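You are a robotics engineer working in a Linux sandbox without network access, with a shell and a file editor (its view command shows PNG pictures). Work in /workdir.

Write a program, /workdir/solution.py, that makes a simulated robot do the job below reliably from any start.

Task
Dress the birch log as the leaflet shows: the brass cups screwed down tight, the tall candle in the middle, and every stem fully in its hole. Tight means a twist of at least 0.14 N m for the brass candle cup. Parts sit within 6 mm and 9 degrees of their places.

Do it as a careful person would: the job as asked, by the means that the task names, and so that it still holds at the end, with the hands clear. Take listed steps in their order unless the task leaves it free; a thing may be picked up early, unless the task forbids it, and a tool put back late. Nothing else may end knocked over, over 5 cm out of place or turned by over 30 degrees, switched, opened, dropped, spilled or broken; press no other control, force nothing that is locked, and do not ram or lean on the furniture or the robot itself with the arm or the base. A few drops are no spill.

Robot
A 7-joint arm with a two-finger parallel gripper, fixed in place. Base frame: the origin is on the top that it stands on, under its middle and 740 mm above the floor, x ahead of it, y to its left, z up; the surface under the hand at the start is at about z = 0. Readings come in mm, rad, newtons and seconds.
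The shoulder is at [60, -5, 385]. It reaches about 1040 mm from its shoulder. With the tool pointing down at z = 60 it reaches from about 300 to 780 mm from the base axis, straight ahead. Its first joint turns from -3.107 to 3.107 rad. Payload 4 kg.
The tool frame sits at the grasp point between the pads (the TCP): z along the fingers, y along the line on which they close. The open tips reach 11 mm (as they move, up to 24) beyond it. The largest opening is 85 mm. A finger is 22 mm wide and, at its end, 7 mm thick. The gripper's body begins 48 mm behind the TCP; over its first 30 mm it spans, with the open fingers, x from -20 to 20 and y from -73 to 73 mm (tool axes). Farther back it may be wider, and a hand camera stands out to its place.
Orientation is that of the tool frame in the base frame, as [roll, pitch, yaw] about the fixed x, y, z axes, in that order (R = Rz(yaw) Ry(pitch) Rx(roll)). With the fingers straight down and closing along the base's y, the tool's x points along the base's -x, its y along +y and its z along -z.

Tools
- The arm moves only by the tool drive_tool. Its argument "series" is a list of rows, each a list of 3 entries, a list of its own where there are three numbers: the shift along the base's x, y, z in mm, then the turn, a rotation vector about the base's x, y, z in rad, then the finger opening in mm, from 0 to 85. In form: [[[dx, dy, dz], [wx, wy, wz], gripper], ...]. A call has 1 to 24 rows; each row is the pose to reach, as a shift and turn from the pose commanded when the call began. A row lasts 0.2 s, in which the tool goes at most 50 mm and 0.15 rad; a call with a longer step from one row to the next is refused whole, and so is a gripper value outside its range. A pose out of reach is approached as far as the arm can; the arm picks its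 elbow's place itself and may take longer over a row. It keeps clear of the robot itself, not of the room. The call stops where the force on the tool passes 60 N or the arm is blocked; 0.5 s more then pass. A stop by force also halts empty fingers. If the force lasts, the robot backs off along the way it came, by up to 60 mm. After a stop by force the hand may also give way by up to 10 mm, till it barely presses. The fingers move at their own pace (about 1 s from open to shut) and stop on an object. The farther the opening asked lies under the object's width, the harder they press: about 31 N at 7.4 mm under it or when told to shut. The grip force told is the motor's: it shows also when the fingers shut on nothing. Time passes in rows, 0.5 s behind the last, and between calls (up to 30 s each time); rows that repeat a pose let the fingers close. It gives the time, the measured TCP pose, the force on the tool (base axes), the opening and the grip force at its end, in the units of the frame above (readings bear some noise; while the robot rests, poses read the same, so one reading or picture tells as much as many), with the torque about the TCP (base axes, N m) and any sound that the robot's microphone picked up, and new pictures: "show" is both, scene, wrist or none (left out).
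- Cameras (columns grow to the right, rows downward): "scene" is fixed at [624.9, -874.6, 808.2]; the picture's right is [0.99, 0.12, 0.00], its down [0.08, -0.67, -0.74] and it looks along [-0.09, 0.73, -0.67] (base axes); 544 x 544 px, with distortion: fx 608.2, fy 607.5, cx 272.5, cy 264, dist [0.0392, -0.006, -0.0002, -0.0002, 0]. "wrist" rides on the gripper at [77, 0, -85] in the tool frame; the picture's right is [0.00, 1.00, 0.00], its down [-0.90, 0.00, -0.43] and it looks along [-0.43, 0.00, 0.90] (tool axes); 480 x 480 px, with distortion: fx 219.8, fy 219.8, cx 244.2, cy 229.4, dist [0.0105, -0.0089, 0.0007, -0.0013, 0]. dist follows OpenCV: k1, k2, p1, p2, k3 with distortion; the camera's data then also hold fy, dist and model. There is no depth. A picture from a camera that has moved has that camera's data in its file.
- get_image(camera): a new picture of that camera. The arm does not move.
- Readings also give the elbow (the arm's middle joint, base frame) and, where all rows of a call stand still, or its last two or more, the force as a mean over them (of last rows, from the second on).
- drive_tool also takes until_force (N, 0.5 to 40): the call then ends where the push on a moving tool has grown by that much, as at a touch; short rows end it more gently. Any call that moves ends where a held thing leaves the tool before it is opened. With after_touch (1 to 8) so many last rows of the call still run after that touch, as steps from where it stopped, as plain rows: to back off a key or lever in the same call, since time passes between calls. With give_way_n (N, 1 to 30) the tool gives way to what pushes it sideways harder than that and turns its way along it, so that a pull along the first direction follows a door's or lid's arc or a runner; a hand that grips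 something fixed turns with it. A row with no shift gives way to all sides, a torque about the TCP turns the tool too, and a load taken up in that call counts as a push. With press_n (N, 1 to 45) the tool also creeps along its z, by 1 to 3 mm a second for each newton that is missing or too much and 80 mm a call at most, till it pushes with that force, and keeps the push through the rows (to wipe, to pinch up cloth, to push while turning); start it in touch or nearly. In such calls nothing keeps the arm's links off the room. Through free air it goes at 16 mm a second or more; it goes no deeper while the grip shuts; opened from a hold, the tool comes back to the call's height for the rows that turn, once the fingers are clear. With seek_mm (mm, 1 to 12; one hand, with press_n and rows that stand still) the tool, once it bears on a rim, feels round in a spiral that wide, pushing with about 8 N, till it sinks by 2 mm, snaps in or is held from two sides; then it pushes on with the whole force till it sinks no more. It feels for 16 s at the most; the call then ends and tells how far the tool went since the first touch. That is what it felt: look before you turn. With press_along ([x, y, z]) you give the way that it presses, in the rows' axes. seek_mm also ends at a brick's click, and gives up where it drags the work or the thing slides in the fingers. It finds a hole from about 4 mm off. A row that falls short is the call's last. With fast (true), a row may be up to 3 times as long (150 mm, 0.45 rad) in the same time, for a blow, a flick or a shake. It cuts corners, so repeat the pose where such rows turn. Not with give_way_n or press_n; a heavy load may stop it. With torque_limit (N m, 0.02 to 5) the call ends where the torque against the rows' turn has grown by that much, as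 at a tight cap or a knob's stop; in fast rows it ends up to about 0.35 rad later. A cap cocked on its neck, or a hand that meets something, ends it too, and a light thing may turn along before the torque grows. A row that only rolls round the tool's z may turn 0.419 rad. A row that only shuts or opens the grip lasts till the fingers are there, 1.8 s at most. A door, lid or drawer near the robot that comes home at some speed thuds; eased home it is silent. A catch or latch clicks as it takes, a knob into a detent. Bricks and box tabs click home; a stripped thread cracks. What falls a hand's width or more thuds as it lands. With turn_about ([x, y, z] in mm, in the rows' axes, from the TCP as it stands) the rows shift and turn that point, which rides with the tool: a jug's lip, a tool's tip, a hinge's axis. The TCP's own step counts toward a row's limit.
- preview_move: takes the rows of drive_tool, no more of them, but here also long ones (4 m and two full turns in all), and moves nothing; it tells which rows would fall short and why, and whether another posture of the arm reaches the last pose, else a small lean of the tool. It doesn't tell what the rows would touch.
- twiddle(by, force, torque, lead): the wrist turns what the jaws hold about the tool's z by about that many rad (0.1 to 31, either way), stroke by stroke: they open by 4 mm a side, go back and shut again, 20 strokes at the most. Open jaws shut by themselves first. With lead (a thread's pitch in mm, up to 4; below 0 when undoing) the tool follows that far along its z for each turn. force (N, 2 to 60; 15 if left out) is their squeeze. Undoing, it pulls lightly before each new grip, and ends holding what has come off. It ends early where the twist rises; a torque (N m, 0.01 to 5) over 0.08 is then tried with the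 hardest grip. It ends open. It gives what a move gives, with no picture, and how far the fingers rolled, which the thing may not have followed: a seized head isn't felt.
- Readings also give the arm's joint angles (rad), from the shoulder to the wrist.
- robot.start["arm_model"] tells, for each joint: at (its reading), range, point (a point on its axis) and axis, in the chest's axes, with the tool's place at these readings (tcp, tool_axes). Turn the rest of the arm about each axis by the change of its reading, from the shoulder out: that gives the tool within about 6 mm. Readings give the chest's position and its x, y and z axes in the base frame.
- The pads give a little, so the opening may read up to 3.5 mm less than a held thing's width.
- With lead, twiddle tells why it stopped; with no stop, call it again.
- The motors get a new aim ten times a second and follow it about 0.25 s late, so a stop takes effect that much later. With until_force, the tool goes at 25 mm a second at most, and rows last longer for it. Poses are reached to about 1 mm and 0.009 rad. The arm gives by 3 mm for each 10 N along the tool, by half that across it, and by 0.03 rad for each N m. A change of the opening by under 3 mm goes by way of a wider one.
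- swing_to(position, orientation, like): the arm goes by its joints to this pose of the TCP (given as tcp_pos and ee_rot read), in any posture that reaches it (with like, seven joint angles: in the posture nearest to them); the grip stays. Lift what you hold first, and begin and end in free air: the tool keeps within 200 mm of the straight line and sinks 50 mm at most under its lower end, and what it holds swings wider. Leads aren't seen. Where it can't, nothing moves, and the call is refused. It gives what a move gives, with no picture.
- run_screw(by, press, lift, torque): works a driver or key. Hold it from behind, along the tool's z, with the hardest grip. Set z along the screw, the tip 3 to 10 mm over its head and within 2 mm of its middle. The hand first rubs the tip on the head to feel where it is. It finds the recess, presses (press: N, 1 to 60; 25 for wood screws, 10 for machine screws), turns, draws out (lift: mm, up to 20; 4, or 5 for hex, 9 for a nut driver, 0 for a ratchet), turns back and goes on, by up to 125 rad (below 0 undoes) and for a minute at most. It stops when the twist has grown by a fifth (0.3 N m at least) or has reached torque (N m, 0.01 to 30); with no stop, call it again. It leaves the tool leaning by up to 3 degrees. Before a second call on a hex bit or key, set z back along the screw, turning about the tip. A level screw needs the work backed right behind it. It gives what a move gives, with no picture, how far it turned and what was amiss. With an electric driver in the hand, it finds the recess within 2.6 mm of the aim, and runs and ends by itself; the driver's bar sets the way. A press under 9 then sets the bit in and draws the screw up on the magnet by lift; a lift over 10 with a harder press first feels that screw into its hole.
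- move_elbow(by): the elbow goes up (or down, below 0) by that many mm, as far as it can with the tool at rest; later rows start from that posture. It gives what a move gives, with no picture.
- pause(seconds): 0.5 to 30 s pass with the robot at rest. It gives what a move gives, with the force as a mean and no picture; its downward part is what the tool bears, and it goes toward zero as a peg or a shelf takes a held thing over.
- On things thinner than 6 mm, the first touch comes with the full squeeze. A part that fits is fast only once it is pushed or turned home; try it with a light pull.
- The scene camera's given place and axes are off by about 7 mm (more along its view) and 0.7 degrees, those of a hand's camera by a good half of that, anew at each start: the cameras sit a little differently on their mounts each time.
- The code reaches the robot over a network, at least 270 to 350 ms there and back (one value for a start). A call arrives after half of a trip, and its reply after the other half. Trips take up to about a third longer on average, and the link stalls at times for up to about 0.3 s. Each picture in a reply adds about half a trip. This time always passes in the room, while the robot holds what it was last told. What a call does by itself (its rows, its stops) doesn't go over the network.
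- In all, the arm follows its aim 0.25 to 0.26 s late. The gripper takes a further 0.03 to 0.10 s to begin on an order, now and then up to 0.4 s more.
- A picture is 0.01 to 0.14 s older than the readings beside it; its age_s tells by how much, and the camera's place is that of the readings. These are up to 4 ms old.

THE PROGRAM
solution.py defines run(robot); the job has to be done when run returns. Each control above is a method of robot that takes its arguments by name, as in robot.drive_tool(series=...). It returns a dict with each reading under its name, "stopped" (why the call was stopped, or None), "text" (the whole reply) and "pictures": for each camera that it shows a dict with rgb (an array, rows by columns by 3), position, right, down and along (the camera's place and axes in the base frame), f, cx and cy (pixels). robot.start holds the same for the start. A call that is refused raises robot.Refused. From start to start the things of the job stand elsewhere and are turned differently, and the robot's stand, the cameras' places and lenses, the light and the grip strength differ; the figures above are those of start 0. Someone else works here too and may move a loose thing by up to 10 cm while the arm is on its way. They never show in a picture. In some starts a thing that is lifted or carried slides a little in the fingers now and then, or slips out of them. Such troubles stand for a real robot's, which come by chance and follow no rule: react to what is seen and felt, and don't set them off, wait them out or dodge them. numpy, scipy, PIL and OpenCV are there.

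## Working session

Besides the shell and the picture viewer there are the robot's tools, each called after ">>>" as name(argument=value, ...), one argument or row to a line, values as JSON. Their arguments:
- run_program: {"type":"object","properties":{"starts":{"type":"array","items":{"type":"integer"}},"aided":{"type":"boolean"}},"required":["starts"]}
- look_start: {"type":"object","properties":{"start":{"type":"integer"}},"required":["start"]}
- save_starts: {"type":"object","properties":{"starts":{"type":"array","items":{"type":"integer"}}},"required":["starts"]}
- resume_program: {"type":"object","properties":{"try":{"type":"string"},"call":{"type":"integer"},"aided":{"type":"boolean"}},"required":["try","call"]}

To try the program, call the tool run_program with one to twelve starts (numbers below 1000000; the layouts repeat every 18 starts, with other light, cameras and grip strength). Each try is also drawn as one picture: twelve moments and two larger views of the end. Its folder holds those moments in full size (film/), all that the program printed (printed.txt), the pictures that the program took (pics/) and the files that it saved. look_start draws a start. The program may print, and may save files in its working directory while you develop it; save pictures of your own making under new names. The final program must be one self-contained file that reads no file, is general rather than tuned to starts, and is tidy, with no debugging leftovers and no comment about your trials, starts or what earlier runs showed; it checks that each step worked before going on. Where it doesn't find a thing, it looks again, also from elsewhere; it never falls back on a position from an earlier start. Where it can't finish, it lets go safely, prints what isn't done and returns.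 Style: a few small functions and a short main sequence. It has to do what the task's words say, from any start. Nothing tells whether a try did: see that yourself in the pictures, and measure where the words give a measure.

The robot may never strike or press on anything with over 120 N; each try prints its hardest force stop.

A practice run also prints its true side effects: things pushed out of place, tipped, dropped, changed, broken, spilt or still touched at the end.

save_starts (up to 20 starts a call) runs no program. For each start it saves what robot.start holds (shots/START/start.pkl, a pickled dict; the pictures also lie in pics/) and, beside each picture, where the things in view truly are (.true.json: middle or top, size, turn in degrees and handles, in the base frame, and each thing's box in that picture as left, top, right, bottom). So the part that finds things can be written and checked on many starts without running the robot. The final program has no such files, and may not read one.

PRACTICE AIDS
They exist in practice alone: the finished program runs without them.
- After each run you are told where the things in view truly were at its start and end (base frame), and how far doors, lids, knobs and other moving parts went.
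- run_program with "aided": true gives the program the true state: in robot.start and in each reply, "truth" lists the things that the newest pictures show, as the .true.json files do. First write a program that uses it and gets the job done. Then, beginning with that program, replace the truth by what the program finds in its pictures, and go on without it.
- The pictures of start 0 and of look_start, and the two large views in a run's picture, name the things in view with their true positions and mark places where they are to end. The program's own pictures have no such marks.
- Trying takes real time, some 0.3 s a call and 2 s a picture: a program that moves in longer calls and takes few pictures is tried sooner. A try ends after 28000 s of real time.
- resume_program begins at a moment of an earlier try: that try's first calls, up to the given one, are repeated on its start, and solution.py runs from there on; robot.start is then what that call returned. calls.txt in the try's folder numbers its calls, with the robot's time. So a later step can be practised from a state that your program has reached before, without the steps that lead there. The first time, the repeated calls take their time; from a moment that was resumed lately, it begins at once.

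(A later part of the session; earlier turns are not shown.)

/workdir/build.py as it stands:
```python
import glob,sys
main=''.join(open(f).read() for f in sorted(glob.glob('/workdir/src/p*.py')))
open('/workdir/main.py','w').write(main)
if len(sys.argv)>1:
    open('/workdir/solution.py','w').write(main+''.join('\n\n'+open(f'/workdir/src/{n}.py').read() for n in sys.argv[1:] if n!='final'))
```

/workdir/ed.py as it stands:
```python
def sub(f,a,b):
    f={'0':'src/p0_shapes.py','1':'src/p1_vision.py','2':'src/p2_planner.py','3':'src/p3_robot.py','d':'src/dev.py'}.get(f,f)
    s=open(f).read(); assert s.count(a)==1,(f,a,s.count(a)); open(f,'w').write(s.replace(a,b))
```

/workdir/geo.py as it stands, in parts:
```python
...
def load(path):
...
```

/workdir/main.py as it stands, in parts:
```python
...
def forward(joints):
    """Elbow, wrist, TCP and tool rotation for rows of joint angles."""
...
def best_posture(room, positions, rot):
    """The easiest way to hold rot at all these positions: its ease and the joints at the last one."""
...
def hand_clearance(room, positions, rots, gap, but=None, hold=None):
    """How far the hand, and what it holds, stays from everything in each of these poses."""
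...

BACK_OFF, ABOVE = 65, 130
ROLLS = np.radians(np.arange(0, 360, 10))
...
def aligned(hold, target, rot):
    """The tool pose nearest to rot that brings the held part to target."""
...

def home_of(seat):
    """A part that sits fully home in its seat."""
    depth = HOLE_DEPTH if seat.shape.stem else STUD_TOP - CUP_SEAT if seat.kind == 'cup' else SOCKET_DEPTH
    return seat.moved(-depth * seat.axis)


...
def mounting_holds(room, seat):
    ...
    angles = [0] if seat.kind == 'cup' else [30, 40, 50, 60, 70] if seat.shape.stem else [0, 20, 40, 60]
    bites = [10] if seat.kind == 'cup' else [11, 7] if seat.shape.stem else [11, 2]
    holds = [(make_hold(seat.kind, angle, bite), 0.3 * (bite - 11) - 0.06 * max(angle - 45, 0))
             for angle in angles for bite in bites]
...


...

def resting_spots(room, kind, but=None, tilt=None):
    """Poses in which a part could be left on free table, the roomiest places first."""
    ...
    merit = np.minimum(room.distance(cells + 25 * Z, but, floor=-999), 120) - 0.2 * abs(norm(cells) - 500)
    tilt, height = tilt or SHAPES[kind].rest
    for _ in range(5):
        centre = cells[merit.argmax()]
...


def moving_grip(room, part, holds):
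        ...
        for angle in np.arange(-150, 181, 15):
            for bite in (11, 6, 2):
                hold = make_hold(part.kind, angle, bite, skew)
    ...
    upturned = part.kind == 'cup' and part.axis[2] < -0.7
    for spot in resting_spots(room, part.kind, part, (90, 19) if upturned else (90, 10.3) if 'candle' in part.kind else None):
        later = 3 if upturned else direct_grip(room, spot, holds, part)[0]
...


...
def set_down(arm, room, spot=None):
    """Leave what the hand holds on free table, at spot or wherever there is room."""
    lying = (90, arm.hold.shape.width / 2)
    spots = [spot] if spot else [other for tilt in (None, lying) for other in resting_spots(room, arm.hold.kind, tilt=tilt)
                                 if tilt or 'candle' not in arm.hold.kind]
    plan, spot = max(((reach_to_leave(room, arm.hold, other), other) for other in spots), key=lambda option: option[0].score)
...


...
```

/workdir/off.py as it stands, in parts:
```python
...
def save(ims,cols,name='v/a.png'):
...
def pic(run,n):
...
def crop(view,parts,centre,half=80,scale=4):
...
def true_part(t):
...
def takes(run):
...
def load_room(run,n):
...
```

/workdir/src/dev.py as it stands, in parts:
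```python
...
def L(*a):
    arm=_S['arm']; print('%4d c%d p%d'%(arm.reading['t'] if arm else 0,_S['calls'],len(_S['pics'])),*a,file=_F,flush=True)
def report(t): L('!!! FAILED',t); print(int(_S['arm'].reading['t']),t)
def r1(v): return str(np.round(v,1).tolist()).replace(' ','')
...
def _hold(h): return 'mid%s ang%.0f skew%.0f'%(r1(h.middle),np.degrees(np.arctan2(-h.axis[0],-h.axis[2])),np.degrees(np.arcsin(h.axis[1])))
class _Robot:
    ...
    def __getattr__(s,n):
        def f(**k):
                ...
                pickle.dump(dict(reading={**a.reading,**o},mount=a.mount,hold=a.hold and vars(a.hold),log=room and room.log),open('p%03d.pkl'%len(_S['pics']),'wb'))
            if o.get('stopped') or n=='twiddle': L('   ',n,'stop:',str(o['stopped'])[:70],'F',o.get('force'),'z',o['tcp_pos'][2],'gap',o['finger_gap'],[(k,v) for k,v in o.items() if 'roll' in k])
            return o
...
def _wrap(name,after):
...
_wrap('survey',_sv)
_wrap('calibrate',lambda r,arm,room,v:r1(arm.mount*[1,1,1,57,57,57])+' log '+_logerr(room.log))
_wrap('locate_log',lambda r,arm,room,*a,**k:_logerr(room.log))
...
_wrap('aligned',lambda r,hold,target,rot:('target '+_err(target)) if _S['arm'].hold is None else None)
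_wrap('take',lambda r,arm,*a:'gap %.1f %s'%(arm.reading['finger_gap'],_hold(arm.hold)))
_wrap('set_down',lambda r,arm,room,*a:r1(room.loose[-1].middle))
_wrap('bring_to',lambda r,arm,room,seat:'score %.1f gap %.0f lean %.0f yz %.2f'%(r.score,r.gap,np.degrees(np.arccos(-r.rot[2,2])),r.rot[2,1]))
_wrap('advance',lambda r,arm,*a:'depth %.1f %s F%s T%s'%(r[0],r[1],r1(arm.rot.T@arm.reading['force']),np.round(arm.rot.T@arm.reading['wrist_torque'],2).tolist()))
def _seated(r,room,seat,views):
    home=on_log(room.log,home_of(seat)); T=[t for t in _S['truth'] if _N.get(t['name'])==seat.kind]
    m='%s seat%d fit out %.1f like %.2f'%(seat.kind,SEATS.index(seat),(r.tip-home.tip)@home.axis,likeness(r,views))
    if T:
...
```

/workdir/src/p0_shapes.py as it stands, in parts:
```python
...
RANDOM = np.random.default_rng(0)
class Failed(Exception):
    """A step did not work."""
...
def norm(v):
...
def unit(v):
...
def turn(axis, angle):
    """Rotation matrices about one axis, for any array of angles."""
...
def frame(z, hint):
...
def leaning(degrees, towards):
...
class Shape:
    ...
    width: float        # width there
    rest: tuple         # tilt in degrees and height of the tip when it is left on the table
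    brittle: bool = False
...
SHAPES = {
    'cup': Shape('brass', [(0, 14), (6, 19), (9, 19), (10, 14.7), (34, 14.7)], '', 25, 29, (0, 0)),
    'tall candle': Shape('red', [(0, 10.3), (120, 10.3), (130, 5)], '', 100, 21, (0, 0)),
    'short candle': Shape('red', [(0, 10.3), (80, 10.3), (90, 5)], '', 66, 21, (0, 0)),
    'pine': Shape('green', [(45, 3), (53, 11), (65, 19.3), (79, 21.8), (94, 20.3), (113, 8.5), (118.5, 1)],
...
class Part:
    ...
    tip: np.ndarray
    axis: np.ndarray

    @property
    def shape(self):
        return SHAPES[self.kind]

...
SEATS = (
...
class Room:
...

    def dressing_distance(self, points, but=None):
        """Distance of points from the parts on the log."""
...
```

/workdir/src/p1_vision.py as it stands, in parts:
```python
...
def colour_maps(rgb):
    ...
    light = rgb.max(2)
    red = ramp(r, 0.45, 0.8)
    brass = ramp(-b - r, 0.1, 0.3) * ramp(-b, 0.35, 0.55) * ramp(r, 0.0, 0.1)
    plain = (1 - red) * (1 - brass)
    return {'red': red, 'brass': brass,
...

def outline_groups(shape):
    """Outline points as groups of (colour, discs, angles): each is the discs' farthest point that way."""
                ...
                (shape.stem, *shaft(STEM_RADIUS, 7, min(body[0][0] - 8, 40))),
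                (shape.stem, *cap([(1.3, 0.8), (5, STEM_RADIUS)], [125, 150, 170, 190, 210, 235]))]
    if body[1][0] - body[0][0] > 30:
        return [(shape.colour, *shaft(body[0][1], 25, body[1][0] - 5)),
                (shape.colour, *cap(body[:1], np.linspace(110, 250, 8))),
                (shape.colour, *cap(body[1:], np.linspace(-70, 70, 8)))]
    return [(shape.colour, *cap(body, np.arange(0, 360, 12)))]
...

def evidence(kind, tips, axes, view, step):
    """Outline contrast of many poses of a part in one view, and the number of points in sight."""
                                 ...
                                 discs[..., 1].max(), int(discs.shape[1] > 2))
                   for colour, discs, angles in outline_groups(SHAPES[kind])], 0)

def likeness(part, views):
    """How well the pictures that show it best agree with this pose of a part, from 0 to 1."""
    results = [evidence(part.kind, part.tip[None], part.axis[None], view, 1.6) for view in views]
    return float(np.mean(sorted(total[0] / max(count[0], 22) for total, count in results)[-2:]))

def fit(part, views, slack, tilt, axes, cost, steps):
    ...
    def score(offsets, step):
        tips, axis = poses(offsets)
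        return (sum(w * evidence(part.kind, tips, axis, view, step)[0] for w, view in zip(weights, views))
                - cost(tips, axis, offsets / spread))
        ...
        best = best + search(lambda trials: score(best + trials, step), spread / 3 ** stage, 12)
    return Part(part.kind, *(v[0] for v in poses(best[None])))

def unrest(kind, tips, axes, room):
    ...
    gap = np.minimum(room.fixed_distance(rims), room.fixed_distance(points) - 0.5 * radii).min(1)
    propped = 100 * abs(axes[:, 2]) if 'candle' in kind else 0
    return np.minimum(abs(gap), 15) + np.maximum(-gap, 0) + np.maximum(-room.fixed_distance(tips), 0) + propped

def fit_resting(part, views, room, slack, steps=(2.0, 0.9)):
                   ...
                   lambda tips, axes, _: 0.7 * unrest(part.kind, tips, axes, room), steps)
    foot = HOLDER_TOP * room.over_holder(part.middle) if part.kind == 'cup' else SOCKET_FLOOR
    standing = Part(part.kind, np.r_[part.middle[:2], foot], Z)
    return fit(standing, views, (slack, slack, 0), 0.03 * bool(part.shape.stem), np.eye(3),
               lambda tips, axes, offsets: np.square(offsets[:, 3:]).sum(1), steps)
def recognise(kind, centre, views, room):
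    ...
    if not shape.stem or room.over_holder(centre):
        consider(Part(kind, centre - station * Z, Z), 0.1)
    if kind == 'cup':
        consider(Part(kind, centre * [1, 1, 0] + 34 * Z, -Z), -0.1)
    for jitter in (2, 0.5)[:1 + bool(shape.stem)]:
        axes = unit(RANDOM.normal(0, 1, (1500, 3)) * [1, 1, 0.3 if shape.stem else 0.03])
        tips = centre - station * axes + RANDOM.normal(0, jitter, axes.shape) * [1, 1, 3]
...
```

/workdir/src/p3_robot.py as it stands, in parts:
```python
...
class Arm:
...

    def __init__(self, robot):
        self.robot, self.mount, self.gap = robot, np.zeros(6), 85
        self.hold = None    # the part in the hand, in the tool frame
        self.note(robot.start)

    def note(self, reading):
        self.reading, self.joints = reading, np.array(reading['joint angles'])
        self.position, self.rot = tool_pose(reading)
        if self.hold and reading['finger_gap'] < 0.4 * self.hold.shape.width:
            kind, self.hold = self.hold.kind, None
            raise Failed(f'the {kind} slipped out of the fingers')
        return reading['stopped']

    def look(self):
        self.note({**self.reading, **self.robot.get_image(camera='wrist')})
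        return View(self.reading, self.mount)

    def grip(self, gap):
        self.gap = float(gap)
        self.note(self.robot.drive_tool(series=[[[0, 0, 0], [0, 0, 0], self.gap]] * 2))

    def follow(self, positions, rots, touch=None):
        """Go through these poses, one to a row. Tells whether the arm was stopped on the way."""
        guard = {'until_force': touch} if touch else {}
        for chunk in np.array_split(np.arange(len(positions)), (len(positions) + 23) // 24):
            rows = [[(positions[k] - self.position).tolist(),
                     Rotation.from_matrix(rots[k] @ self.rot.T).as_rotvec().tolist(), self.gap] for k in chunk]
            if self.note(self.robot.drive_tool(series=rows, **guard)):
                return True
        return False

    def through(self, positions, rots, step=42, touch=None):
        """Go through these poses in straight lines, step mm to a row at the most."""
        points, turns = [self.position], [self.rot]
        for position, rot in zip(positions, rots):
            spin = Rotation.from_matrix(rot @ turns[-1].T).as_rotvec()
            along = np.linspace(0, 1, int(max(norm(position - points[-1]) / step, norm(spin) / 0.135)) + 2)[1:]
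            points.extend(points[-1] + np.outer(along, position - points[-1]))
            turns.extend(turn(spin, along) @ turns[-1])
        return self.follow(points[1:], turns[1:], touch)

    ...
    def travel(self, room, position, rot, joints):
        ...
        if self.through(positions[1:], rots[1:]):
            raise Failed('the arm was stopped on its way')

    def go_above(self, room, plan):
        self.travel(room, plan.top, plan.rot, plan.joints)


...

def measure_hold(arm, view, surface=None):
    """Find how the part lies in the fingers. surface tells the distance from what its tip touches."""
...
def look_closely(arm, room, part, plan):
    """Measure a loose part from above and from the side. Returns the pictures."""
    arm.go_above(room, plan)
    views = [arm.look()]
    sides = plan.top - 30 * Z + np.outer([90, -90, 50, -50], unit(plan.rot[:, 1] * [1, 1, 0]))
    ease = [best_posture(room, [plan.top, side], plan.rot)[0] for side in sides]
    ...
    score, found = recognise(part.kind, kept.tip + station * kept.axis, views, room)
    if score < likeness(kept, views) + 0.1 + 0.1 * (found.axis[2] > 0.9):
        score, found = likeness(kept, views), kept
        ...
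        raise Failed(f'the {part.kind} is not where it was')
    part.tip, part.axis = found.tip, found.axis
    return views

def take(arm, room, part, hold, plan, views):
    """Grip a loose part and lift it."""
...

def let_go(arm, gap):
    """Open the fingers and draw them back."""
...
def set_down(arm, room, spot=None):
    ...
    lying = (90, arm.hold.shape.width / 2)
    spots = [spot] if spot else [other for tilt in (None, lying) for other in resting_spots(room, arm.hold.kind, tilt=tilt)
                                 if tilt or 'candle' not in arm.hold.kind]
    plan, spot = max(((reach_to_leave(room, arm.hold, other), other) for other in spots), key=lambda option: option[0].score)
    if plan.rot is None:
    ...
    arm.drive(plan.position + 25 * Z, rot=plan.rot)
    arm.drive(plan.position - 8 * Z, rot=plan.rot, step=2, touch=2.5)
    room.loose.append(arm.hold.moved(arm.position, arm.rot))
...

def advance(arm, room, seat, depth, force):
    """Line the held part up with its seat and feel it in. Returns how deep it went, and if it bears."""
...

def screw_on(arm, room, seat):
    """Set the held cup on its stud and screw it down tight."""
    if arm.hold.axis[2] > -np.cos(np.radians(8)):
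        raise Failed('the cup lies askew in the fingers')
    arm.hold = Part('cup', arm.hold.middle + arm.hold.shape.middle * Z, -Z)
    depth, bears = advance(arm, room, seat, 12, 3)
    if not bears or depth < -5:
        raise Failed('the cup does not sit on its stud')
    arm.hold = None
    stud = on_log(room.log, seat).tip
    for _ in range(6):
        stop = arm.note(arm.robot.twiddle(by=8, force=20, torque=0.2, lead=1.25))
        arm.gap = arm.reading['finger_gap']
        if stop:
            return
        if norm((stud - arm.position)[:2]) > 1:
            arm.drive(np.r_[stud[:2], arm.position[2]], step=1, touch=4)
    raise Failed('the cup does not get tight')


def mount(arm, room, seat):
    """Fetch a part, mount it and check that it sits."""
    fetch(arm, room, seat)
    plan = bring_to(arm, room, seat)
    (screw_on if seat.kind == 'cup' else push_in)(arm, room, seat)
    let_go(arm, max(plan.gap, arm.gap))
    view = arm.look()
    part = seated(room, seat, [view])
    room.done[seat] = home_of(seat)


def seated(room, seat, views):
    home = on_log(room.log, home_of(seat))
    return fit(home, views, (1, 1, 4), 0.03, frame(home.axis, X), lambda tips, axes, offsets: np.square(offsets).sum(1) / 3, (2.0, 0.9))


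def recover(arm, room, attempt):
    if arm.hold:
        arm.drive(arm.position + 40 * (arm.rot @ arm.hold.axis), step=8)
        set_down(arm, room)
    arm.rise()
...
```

View /workdir/v/a.png

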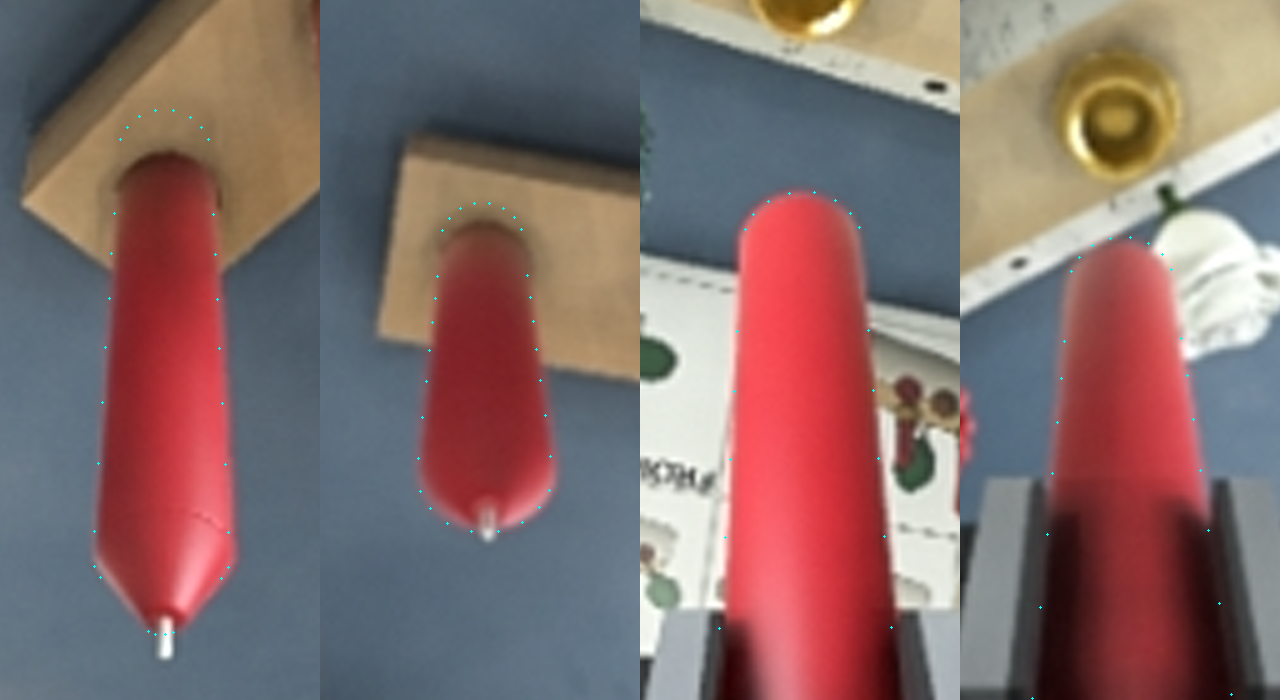

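```bash
cd /workdir && python3 -c "
from off import *
np.set_printoptions(linewidth=200,precision=2,suppress=True)
for run,n in (('012_start1',312),('012_start1',313),('012_start1',314),('012_start5',291),('012_start5',292)):
    v=pic(run,n); rgb=cv2.GaussianBlur(v.picture['rgb'].astype(np.float32),(0,0),.6); r,b=(np.log((rgb[...,k]+6)/(rgb[...,1]+6)) for k in(0,2))
    v0=pic(run,312 if n>300 else 291); t=[t for t in v0.truth if t['kind']=='tall candle'][0]; h=Part('tall candle',np.array(t['centre'])-65*Z,Z).seen_from(v0.pos,v0.rot).moved(v.pos,v.rot)
    c,d,a=outline_groups(h.shape)[1]; p,_=outline(d,np.array([np.pi]),h.tip[None],h.axis[None],v.place); u,w=v.project(p)[0,0].round().astype(int)
    print(n,'r  ',r[w-5:w+9,u]); print('    r+b',(r+b)[w-5:w+9,u])
"
```

```text
312 r   [-0.18 -0.18 -0.18 -0.14  0.01  0.32  0.63  0.91  1.06  1.1   1.12  1.12  1.13  1.13]
    r+b [-0.06 -0.06 -0.06 -0.02  0.13  0.42  0.73  0.98  1.13  1.18  1.19  1.2   1.21  1.2 ]
313 r   [0.28 0.33 0.35 0.37 0.38 0.4  0.44 0.52 0.59 0.64 0.69 0.72 0.74 0.76]
    r+b [-1.02 -1.28 -1.34 -1.2  -0.97 -0.55 -0.16  0.14  0.35  0.48  0.56  0.6   0.62  0.65]
314 r   [0.24 0.28 0.29 0.29 0.33 0.42 0.5  0.6  0.68 0.71 0.73 0.75 0.77 0.79]
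    r+b [-0.48 -0.61 -0.69 -0.66 -0.6  -0.34  0.04  0.29  0.44  0.51  0.56  0.58  0.61  0.64]
291 r   [-0.   -0.01 -0.01 -0.01  0.    0.07  0.25  0.43  0.55  0.62  0.65  0.67  0.68  0.69]
    r+b [-0.06 -0.05 -0.05 -0.04 -0.02  0.07  0.25  0.43  0.54  0.6   0.64  0.66  0.67  0.68]
292 r   [0.23 0.23 0.24 0.25 0.26 0.29 0.36 0.45 0.56 0.64 0.7  0.74 0.77 0.79]
    r+b [-0.51 -0.56 -0.69 -0.83 -0.77 -0.51 -0.16  0.16  0.43  0.61  0.7   0.75  0.79  0.81]
```

```bash
cd /workdir && python3 - <<'EOF'
from ed import sub
import re
sub('0',"[(0, 10.3), (120, 10.3), (130, 5)]","[(0, 10.3), (118, 10.3), (130, 2.5)]")
sub('0',"[(0, 10.3), (80, 10.3), (90, 5)], '', 66","[(0, 10.3), (78, 10.3), (90, 2.5)], '', 63")
sub('0',"""    axis: np.ndarray

    @property
    def shape""","""    axis: np.ndarray
    sunk: bool = False  # its tip is hidden in a hole

    @property
    def shape""")
sub('1',"""    red = ramp(r, 0.45, 0.8)
""","""    red = ramp(r, 0.3, 0.62) * ramp(r + b, -0.5, 0.1)
""")
sub('1',"plain = (1 - red) * (1 - brass)","plain = ramp(-r, -0.8, -0.45) * (1 - brass)")
sub('1',"def outline_groups(shape):","def outline_groups(shape, sunk=False):")
sub('1',"[125, 150, 170, 190, 210, 235]))]","[125, 150, 170, 190, 210, 235]))][:1 if sunk else 3]")
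sub('1',"""                (shape.colour, *cap(body[:1], np.linspace(110, 250, 8))),
                (shape.colour, *cap(body[1:], np.linspace(-70, 70, 8)))]""","""                (shape.colour, *cap(body[1:], np.linspace(-70, 70, 8))),
                (shape.colour, *cap(body[:1], np.linspace(110, 250, 8)))][:2 if sunk else 3]""")
sub('1',"def evidence(kind, tips, axes, view, step):","def evidence(kind, tips, axes, view, step, sunk=False):")
sub('1',"outline_groups(SHAPES[kind])], 0)","outline_groups(SHAPES[kind], sunk)], 0)")
sub('1',"part.axis[None], view, 1.6) for","part.axis[None], view, 1.6, part.sunk) for")
sub('1',"max(count[0], 22)","max(count[0], 18)")
sub('1',"evidence(part.kind, tips, axis, view, step)[0]","evidence(part.kind, tips, axis, view, step, part.sunk)[0]")
sub('1',"return Part(part.kind, *(v[0] for v in poses(best[None])))","return Part(part.kind, *(v[0] for v in poses(best[None])), part.sunk)")
sub('1',"""    foot = HOLDER_TOP * room.over_holder(part.middle) if part.kind == 'cup' else SOCKET_FLOOR
    standing = Part(part.kind, np.r_[part.middle[:2], foot], Z)
    return fit(standing, views, (slack, slack, 0), 0.03 * bool(part.shape.stem), np.eye(3),""","""    standing = Part(part.kind, np.r_[part.middle[:2], room.foot_height(part)], Z, True)
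    return fit(standing, views, (slack, slack, 0), 0.02 * bool(part.shape.stem), np.eye(3),""")
sub('1',"consider(Part(kind, centre - station * Z, Z), 0.1)","consider(Part(kind, centre - station * Z, Z), 0.04)")
sub('1',"[1, 1, 0.3 if shape.stem else 0.03]","[1, 1, 0.03 if 'candle' in kind else 0.3]")
sub('0',"""    def dressing_distance""","""    def foot_height(self, part):
        \"\"\"How high an upright part stands: cups stand on things, stems and candles in their holes.\"\"\"
        if part.kind == 'cup':
            return HOLDER_TOP * self.over_holder(part.middle)
        off_rack = self.rack is not None and norm(local(self.rack, part.tip)[:2]) > 105
        return 0 if 'candle' in part.kind and off_rack else SOCKET_FLOOR

    def dressing_distance""")
s=open('src/p3_robot.py').read()
def rep(a,b,new):
    global s
    i=s.index(a); j=s.index(b,i); s=s[:i]+new+s[j:]
rep("    def __init__(self, robot):","    def follow(",'''    def __init__(self, robot):
        self.robot, self.mount, self.gap = robot, np.zeros(6), 85
        self.hold = None    # the part in the hand, in the tool frame
        self.taken = None   # the same, as it lay in the fingers when it was gripped or last slid
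        self.note(robot.start)

    def note(self, reading):
        """Take in a reply. Tells why the call was stopped, if it was."""
        self.reading, self.joints = reading, np.array(reading['joint angles'])
        self.position, self.rot = tool_pose(reading)
        if self.hold and reading['gripper_force'] < 0.4 and self.squeeze() < 0.25:
            kind, self.hold = self.hold.kind, None
            raise Failed(f'the {kind} slipped out of the fingers')
        return reading['stopped']

    def look(self):
        self.note({**self.reading, **self.robot.get_image(camera='wrist')})
        return View(self.reading, self.mount)

    def grip(self, gap):
        self.gap = float(gap)
        self.note(self.robot.drive_tool(series=[[[0, 0, 0], [0, 0, 0], self.gap]] * 2))

    def squeeze(self):
        return np.mean([self.robot.pause(seconds=0.5)['gripper_force'] for _ in range(3)])

    def clasp(self, shape):
        """Close the fingers on a part, on a brittle one by ever so little. Tells whether they hold it."""
        if not shape.brittle:
            for under in (5.5, 9.5):
                self.grip(shape.width - under)
                if self.reading['gripper_force'] > 7:
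                    return True
            return False
        gap, touched = shape.width + 2, False
        while gap > shape.width - 2.5:
            self.grip(gap + 6)
            self.grip(gap)
            force = self.squeeze() if self.reading['gripper_force'] > 0.15 else 0
            if force > 1.5:
                return True
            touched |= force > 0.3
            gap -= 0.05 if touched else 0.25
        return False

''')
rep("    def go_above(","\n\n# ----",'''    def go_above(self, room, plan):
        self.travel(room, plan.top, plan.rot, plan.joints)
''')
s=s.replace("""            raise Failed('the arm was stopped on its way')
""","""            raise Failed('the arm was stopped on its way')
        sag = forward(joints)[0][2] - self.reading['elbow'][2]
        if sag > 50:
            self.note(self.robot.move_elbow(by=sag))
""")
rep("def measure_hold(","\n\n# ----",'''def look_round(arm, room, position, rot, spread):
    """Pictures from both sides of a pose, as far out as there is room, and then from the pose itself."""
    arm.drive(position, rot=rot)
    views = []
    for side in (1, -1):
        for stop in position + np.outer([side, 0.6 * side], spread * unit(rot[:, 1] * [1, 1, 0])):
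            clear = hand_clearance(room, np.linspace(position, stop, 5)[1:], rot, arm.gap).min()
            if clear > 12 and best_posture(room, [position, stop], rot)[0] > 0.05:
                arm.drive(stop, rot=rot, step=30)
                views.append(arm.look())
                break
    arm.drive(position, rot=rot, step=30)
    return views + [arm.look()]


def measure_hold(arm, view):
    """Find how the part lies in the fingers, and tell how well it shows.

    One picture tells little about depth, so the part counts as unmoved unless it has clearly slid.
    """
    def steady(part):
        tilt = (0.05, 0.015, 0.05) if part.shape.stem else 0.015
        return fit(part, [view], (1, 1.5, 0.7), tilt, arm.rot, lambda *pose: np.square(pose[2]).sum(1), (2.0, 0.8))

    taken = arm.taken.moved(arm.position, arm.rot)
    part = steady(taken)
    slid = fit(taken, [view], (5, 1.5, 4), (0.08, 0.2, 0.08), arm.rot, lambda *pose: norm(pose[2]), (3.0, 1.5, 0.8))
    if likeness(slid, [view]) > likeness(part, [view]) + 0.1:
        part, arm.taken = slid, slid.seen_from(arm.position, arm.rot)
    arm.hold = part.seen_from(arm.position, arm.rot)
    return likeness(part, [view])
''')
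rep("    views = [arm.look()]\n    sides","    kept = ","    views = look_round(arm, room, plan.top, plan.rot, 80)\n")
s=s.replace("Measure a loose part from above and from the side. Returns the pictures.","Measure a loose part from above. Returns the pictures.")
s=s.replace("    if score < likeness(kept, views) + 0.1 + 0.1 * (found.axis[2] > 0.9):","    if score < likeness(kept, views) + 0.1:")
s=s.replace("part.tip, part.axis = found.tip, found.axis","part.tip, part.axis, part.sunk = found.tip, found.axis, found.sunk")
rep("def take(","def let_go(",'''def grip_at(arm, hold, part, rot):
    """Bring the open fingers round a part and close them on it."""
    position, rot = aligned(hold, part, rot)
    hover, gap = position - BACK_OFF * rot[:, 2], arm.gap
    arm.drive(hover, rot=rot)
    arm.drive(position, rot=rot, step=3, touch=2.5)
    if 1.2 < norm(arm.position - position) < 5:
        arm.drive(position, rot=rot, step=1, touch=2.5)
    if norm(arm.position - position) > 5 or not arm.clasp(part.shape):
        arm.grip(gap)
        arm.drive(hover, step=12)
        raise Failed(f'the fingers did not get the {part.kind}')
    held = part.seen_from(arm.position, arm.rot)
    arm.hold = arm.taken = held.moved(-held.middle[1] * Y)


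def take(arm, room, part, hold, plan, views):
    """Measure a loose part from close by, grip it and lift it."""
    arm.grip(plan.gap)
    arm.go_above(room, plan)
    views = views + look_round(arm, room, plan.position - BACK_OFF * plan.rot[:, 2], plan.rot, 55)
    found = fit_resting(part, views[-4:], room, 2)
    if likeness(found, views[-1:]) < 0.25:
        raise Failed(f'the {part.kind} is not where it was')
    grip_at(arm, hold, found, plan.rot)
    room.loose.remove(part)
    lifted = arm.position + Z * (36 if found.axis[2] > 0.9 else 12)
    arm.drive(lifted, step=6)
    arm.drive(lifted - BACK_OFF * arm.rot[:, 2], plan.top, step=25)


''')
s=s.replace("""    spots = [spot] if spot else [other for tilt in (None, lying) for other in resting_spots(room, arm.hold.kind, tilt=tilt)
                                 if tilt or 'candle' not in arm.hold.kind]
""","""    spots = [spot] if spot else [other for tilt in (None, lying) for other in resting_spots(room, arm.hold.kind, tilt=tilt)]
""")
s=s.replace("arm.drive(plan.position - 8 * Z, rot=plan.rot, step=2, touch=2.5)","arm.drive(plan.position - 8 * Z, rot=plan.rot, step=1.2, touch=1.5)")
rep("def advance(","def screw_on(",'''def advance(arm, mouth, depth, force):
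    """Line the held part up with a mouth and feel it in by depth. Tells how deep it went."""
    position, rot = aligned(arm.hold, mouth, arm.rot)
    arm.settle(position + 6 * mouth.axis, rot, 3)
    arm.drive(position - depth * mouth.axis, rot=rot, step=1, touch=force)
    return (position - arm.position) @ mouth.axis


def press_home(arm, axis, way):
    """Push the held part on against this axis till it goes no farther, by way at most. Tells how far it went."""
    start, rot = arm.position, arm.rot
    for _ in range(4):
        before = arm.position
        if not arm.drive(start - way * axis, rot=rot, step=1, touch=3.5) or norm(arm.position - before) < 1:
            break
    return (start - arm.position) @ axis


def push_in(arm, room, seat):
    """Put the held stem or candle into its hole, down to the bottom. After a miss, aim a little aside."""
    full, shape = depth_of(seat), seat.shape
    for miss in np.array([0, X, -X, Y, -Y, 2 * X, -2 * X, 0 * X][1:], float)[[6, 0, 1, 2, 3, 4, 5]]:
        mouth = on_log(room.log, seat)
        aside = frame(mouth.axis, arm.rot[:, 0]) @ miss * (2.5 if shape.stem else 1.4)
        depth = advance(arm, mouth.moved(aside), 9, 1.3 if shape.brittle else 3.5)
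        if depth > 7:
            depth += press_home(arm, mouth.axis, full + 5 - depth)
            if depth > full - 7:
                return
        arm.drive(arm.position + (depth + 12) * mouth.axis, step=4)
        view = arm.look()
        locate_log(arm, room, [view])
        measure_hold(arm, view)
    raise Failed(f'the {seat.kind} does not go into its hole')


''')
s=s.replace("np.array([0, X, -X, Y, -Y, 2 * X, -2 * X, 0 * X][1:], float)[[6, 0, 1, 2, 3, 4, 5]]","(0 * X, X, -X, Y, -Y, 2 * X, -2 * X)")
s=s[:s.index("def screw_on(")]+'''def screw_on(arm, room, seat):
    """Set the held cup on its stud and screw it down tight."""
    if arm.hold.axis[2] > -np.cos(np.radians(8)) or arm.reading['finger_gap'] > seat.shape.width + 2:
        raise Failed('the cup lies askew in the fingers')
    arm.hold = Part('cup', arm.hold.middle + seat.shape.middle * Z, -Z)
    stud = on_log(room.log, seat)
    if not -5 < advance(arm, stud, 12, 3) < 10:
        raise Failed('the cup does not sit on its stud')
    arm.hold = None
    for _ in range(6):
        stop = arm.note(arm.robot.twiddle(by=8, force=20, torque=0.2, lead=1.25))
        arm.gap = arm.reading['finger_gap']
        if stop:
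            break
        if norm((stud.tip - arm.position)[:2]) > 1:
            arm.drive(np.r_[stud.tip[:2], arm.position[2]], step=1, touch=4)
    if 'torque asked' not in str(stop):
        let_go(arm, 55)
        raise Failed('the cup does not get tight')


def seated(room, seat, views):
    """The part in a seat as the pictures show it, how far it stands out and how well it shows."""
    home = on_log(room.log, home_of(seat))
    home.sunk = True
    part = fit(home, views, (1, 1, 5), 0.02, frame(home.axis, X), lambda *pose: np.square(pose[2]).sum(1) / 3, (2.0, 0.9))
    return part, (part.tip - home.tip) @ home.axis, likeness(part, views)


def mount(arm, room, seat):
    """Fetch a part, mount it and check that it sits."""
    fetch(arm, room, seat)
    plan = bring_to(arm, room, seat)
    hold = arm.hold
    (screw_on if seat.kind == 'cup' else push_in)(arm, room, seat)
    for again in (seat.kind != 'cup', seat.kind != 'cup', False):
        let_go(arm, max(plan.gap, arm.gap))
        views = look_round(arm, room, arm.position, arm.rot, 40)
        locate_log(arm, room, views)
        part, out, score = seated(room, seat, views)
        if score < 0.25:
            raise Failed(f'the {seat.kind} is not in its place')
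        if out < 3 or not again:
            break
        grip_at(arm, hold, part, arm.rot)
        press_home(arm, part.axis, out + 4)
    room.done[seat] = home_of(seat)


def free_hand(arm, room):
    """Leave on the table what the hand still holds, and rise."""
    if arm.hold:
        arm.drive(arm.position + 40 * (arm.rot @ arm.hold.axis), step=8)
        set_down(arm, room)
    arm.rise()


def run(robot):
    arm, room = Arm(robot), Room()
    arm.drive(np.r_[arm.position[:2], max(arm.position[2], 350)])
    calibrate(arm, room, survey(arm, room))
    for seat in SEATS:
        for attempt in range(3):
            try:
                if attempt:
                    free_hand(arm, room)
                    survey(arm, room, (0, 12, -12)[attempt])
                mount(arm, room, seat)
                break
            except (Failed, robot.Refused) as trouble:
                report(trouble)
        else:
            free_hand(arm, room)
    arm.rise()
'''
open('src/p3_robot.py','w').write(s)
sub('2','''def home_of(seat):
    """A part that sits fully home in its seat."""
    depth = HOLE_DEPTH if seat.shape.stem else STUD_TOP - CUP_SEAT if seat.kind == 'cup' else SOCKET_DEPTH
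    return seat.moved(-depth * seat.axis)''','''def depth_of(seat):
    return HOLE_DEPTH if seat.shape.stem else STUD_TOP - CUP_SEAT if seat.kind == 'cup' else SOCKET_DEPTH


def home_of(seat):
    """A part that sits fully home in its seat."""
    return seat.moved(-depth_of(seat) * seat.axis)''')
sub('2',"0.3 * (bite - 11) - 0.06 * max(angle - 45, 0))","0.3 * (bite - 11) - 0.06 * max(angle - 45 * bool(seat.shape.stem), 0))")
sub('d',"""_wrap('advance',lambda r,arm,*a:'depth %.1f %s F%s T%s'%(r[0],r[1],r1(arm.rot.T@arm.reading['force']),np.round(arm.rot.T@arm.reading['wrist_torque'],2).tolist()))""",
"""_wrap('advance',lambda r,arm,*a:'depth %.1f'%r)
_wrap('press_home',lambda r,arm,axis,way:'%.1f of %.1f'%(r,way))
_cl=Arm.clasp
def _clasp(arm,shape):
    r=_cl(arm,shape); L('clasp',r,'asked %.1f gap %.1f F %.1f'%(arm.gap,arm.reading['finger_gap'],arm.reading['gripper_force'])); return r
Arm.clasp=_clasp""")
sub('d',"(r.tip-home.tip)@home.axis,likeness(r,views))","r[1],r[2])")
sub('d',"_wrap('take',lambda r,arm,*a:'gap %.1f %s'%(arm.reading['finger_gap'],_hold(arm.hold)))","_wrap('take',lambda r,arm,*a:_hold(arm.hold))")
sub('d',"""            if o.get('stopped') or""","""            if o.get('heard'): L('    HEARD',o['heard'])
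            if n=='move_elbow': L('    elbow',int(k['by']),o['elbow'][2]-_S['arm'].reading['elbow'][2])
            if o.get('stopped') or""")
sub('d',"r1(arm.mount*[1,1,1,57,57,57])","r1(arm.mount*[1,1,1,57,57,57])")
sub('d',"print(int(_S['arm'].reading['t']),t)","print(int(_S['arm'].reading['t']),str(t)[:40])")
EOF
python3 build.py dev && python3 -c "import solution" ; rm -f log.txt; cat > t17.py <<'EOF'
from off import *
for run,n,kind in (('012_start0',35,'cup'),('012_start0',19,'cup'),('012_start5',37,'pine'),('012_start5',148,'rose'),('012_start5',290,'tall candle'),('012_start1',311,'tall candle')):
    room=load_room(run,1); vs=[pic(run,k) for k in (n-2,n-1,n)]; aim=vs[2].pos+80*vs[2].rot[:,2]
    t=min([t for t in vs[2].truth if t['kind']==kind],key=lambda t:norm(t['centre']-aim)); tp=true_part(t)
    sc,p=recognise(kind,(tp.middle if tp.shape.stem else np.array(t['centre']))+2,vs[:2],room); p=fit_resting(p,vs,room,2)
    print(kind,round(sc,2),round(likeness(p,vs),2),t['tilt'],np.degrees(np.arccos(min(p.axis[2],1))).round(),(p.tip+p.axis*t['size'][2]/2-t['centre']).round(1))
EOF
OMP_NUM_THREADS=1 python3 t17.py; cat t4.py | head -30
```

```text
cup 0.58 0.5 102 0.0 [-0.1  2.1 -1. ]
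cup 0.98 0.96 0 0.0 [-0.5 -0.9  0. ]
pine 0.77 0.84 1 1.0 [ 0.2 -0.3 -0.5]
rose 0.58 0.58 0 0.0 [-1.  -0.5 -0.5]
tall candle 0.98 0.96 0 0.0 [ 0.9  0.7 -0. ]
tall candle 1.01 0.97 0 0.0 [ 1.8  0.  -0. ]
from off import *
import sys
D=pickle.load(open('v/t1.pkl','rb'))
def compare(parts,s):
    o=[]
    for t in truth(s):
        if t['kind'] not in SHAPES: continue
        c=[p for p in parts if p.kind==t['kind']]; L=t['size'][2]
        if not c: o.append('MISS '+t['kind']); continue
        p=min(c,key=lambda p:norm(p.tip+p.axis*L/2-t['centre'])); e=norm(p.tip+p.axis*L/2-t['centre']); dt=np.degrees(np.arccos(p.axis[2]))-t['tilt']
        dy=(np.degrees(np.arctan2(p.axis[1],p.axis[0]))-t['yaw']+270)%360-180 if t['tilt']>20 and t['kind']!='rose' else 0
        bad=e>6 or abs(dt)>9 or abs(dy)>9
        o.append(('!!' if bad else '')+t['kind'][:4]+' %.2f'%getattr(p,'score',0)+(' e%.0f t%.0f y%.0f at %s'%(e,dt,dy,t['centre']) if bad else ''))
    return 'min %.2f '%min(p.score for p in parts)+'; '.join(x for x in o if x[0] in '!M')
if __name__=='__main__':
  for s in map(int,sys.argv[1:]):
    t0=time.time(); d=D[s]; V=[View(r,d['mount']) for r in readings(f'007_start{s}')]
    room=Room(); room.__dict__.update(d); read_table(V,room,[x.kind for x in SEATS]); parts=room.loose
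    print(s,round(time.time()-t0),compare(parts,s),flush=True); pickle.dump(parts,open(f'v/parts{s}.pkl','wb'))
```

```bash
cd /workdir && cat > t17.py <<'EOF'
from off import *
run,n,kind='012_start0',35,'cup'
room=load_room(run,1); vs=[pic(run,k) for k in (n-2,n-1,n)]; aim=vs[2].pos+80*vs[2].rot[:,2]
t=min([t for t in vs[2].truth if t['kind']==kind],key=lambda t:norm(t['centre']-aim)); c=np.array(t['centre']); R=[]
for yaw in np.arange(0,360,30):
    a=leaning(102,turn(Z,np.radians(yaw))@X); p=fit_resting(Part('cup',c-17*a,a),vs,room,3); R.append((likeness(p,vs),p)); print(yaw,round(R[-1][0],2),end='; ')
p=max(R,key=lambda r:r[0])[1]
ims=[crop(v,[p],c,32,6) for v in vs]; m=vs[2]; m.picture['rgb']=(m.maps['brass'][...,None]*[255,255,255]).astype(np.uint8); ims.append(crop(m,[],c,32,6))
save(ims,4)
EOF
OMP_NUM_THREADS=1 python3 t17.py
```

```text
0 0.49; 30 0.47; 60 0.53; 90 0.55; 120 0.55; 150 0.55; 180 0.54; 210 0.48; 240 0.57; 270 0.42; 300 0.51; 330 0.52; 
```

View /workdir/v/a.png

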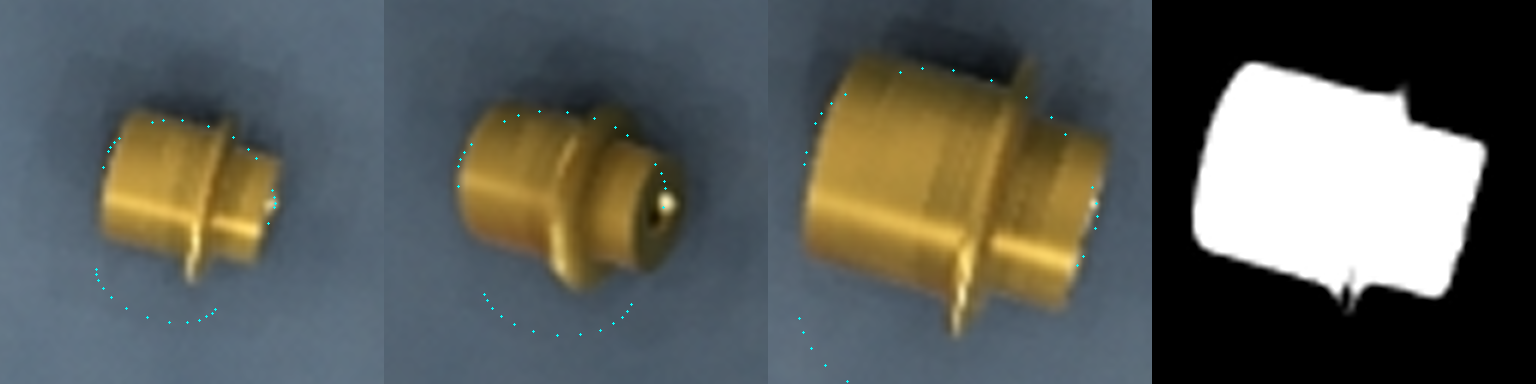

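```bash
cd /workdir && python3 - <<'EOF'
from ed import sub
sub('0',"[(0, 14), (6, 19), (9, 19), (10, 14.7), (34, 14.7)]","[(0, 11), (10.5, 19), (12, 19), (34, 14.3)]")
EOF
python3 build.py; OMP_NUM_THREADS=1 python3 t17.py; echo; cat > t18.py <<'EOF'
from off import *
D=pickle.load(open('v/takes.pkl','rb')); E=[]
for run,n,kind,t in D:
    if kind!='cup': continue
    room=load_room(run,1); vs=[pic(run,k) for k in (n-2,n-1,n)]
    sc,p=recognise(kind,np.array(t['centre'])+2,vs[:2],room); p=fit_resting(p,vs,room,2); e=vs[2].rot.T@(p.tip+p.axis*17-t['centre'])
    if t['tilt']: print(sc,likeness(p,vs),np.degrees(np.arccos(min(p.axis[2],1))).round(),e.round(1))
    else: E.append([sc,likeness(p,vs),p.axis[2],*e])
print(np.mean(E,0).round(2),np.std(E,0).round(2))
EOF
OMP_NUM_THREADS=1 python3 t18.py
```

```text
0 0.49; 30 0.5; 60 0.57; 90 0.57; 120 0.57; 150 0.81; 180 0.81; 210 0.58; 240 0.51; 270 0.58; 300 0.58; 330 0.53; 
0.7664504745116965 0.7375665112833181 38.0 [-1.2 -1.7 -1.3]
[ 0.99  0.96  1.   -0.09 -0.01 -0.01] [0.02 0.02 0.   0.5  0.43 0.17]
```

```bash
cd /workdir && python3 - <<'EOF'
from ed import sub
sub('0',"'', 25, 29, (0, 0))","'', 25, 29, (102, 21))")
sub('0',"'', 100, 21, (0, 0))","'', 100, 21, (90, 10.3))")
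sub('0',"'', 63, 21, (0, 0))","'', 63, 21, (90, 10.3))")
sub('0',"when it is left on the table","when it lies on the table")
sub('1',"    propped = 100 * abs(axes[:, 2]) if 'candle' in kind else 0\n","    propped = 0 if SHAPES[kind].stem else 100 * abs(axes[:, 2] - np.cos(np.radians(SHAPES[kind].rest[0])))\n")
sub('1',"axes = unit(RANDOM.normal(0, 1, (1500, 3)) * [1, 1, 0.03 if 'candle' in kind else 0.3])","axes = unit(RANDOM.normal(0, 1, (1500, 3)) * [1, 1, 0.3])")
sub('1',"for jitter in (2, 0.5)[:1 + bool(shape.stem)]:","for jitter in (2, 0.5):")
sub('2',"def resting_spots(room, kind, but=None, tilt=None):","def resting_spots(room, kind, rest, but=None):")
sub('2',"    tilt, height = tilt or SHAPES[kind].rest\n","    tilt, height = rest\n")
sub('2',"""    for spot in resting_spots(room, part.kind, part, (90, 19) if upturned else (90, 10.3) if 'candle' in part.kind else None):""",
"""    stands = not part.shape.stem and (part.sunk or part.kind == 'cup' and not upturned)
    for spot in resting_spots(room, part.kind, UPRIGHT if stands else part.shape.rest, part):""")
sub('2',"for bite in (11, 6, 2):","for bite in (11, 6, 2) if part.kind != 'cup' else (5, 2) if angle else (9, 5):")
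sub('2',"bites = [10] if","bites = [9] if")
sub('2',"BACK_OFF, ABOVE = 65, 130","BACK_OFF, ABOVE, UPRIGHT = 65, 130, (0, 0)")
sub('3',"""    lying = (90, arm.hold.shape.width / 2)
    spots = [spot] if spot else [other for tilt in (None, lying) for other in resting_spots(room, arm.hold.kind, tilt=tilt)]
""","""    shape = arm.hold.shape
    rests = [shape.rest, (90, shape.width / 2)] if shape.stem else [UPRIGHT, shape.rest]
    spots = [spot] if spot else [other for rest in rests for other in resting_spots(room, arm.hold.kind, rest)]
""")
EOF
python3 build.py dev; OMP_NUM_THREADS=1 python3 t18.py; OMP_NUM_THREADS=1 python3 - <<'EOF'
from off import *
from t4 import compare
for run,s in (('013_start1',1),('013_start9',9),('013_start16',16)):
    room=load_room(run,1); vs=[pic(run,k) for k in range(1,14)]; vs=[View(v.reading,room.mount) for v in vs]; room.leaflet=room.rack=None; t0=time.time()
    read_table(vs,room,[x.kind for x in SEATS]); print(s,round(time.time()-t0),len(room.loose),compare(room.loose,s))
EOF
```

```text
0.8087411948207639 0.8105482256909211 102.0 [ 0.6 -0.3  0.8]
[ 0.99  0.96  1.   -0.09 -0.01 -0.01] [0.02 0.02 0.   0.5  0.43 0.17]
1 65 15 min 0.59 
9 62 15 min 0.63 !!pine 0.63 e4 t-1 y-179 at [882.0, 447.0, 23.0]
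16 67 15 min 0.43 !!berr 0.43 e17 t12 y7 at [598.0, 523.0, 34.0]; !!cone 0.57 e36 t-80 y-177 at [727.0, 205.0, 48.0]
```

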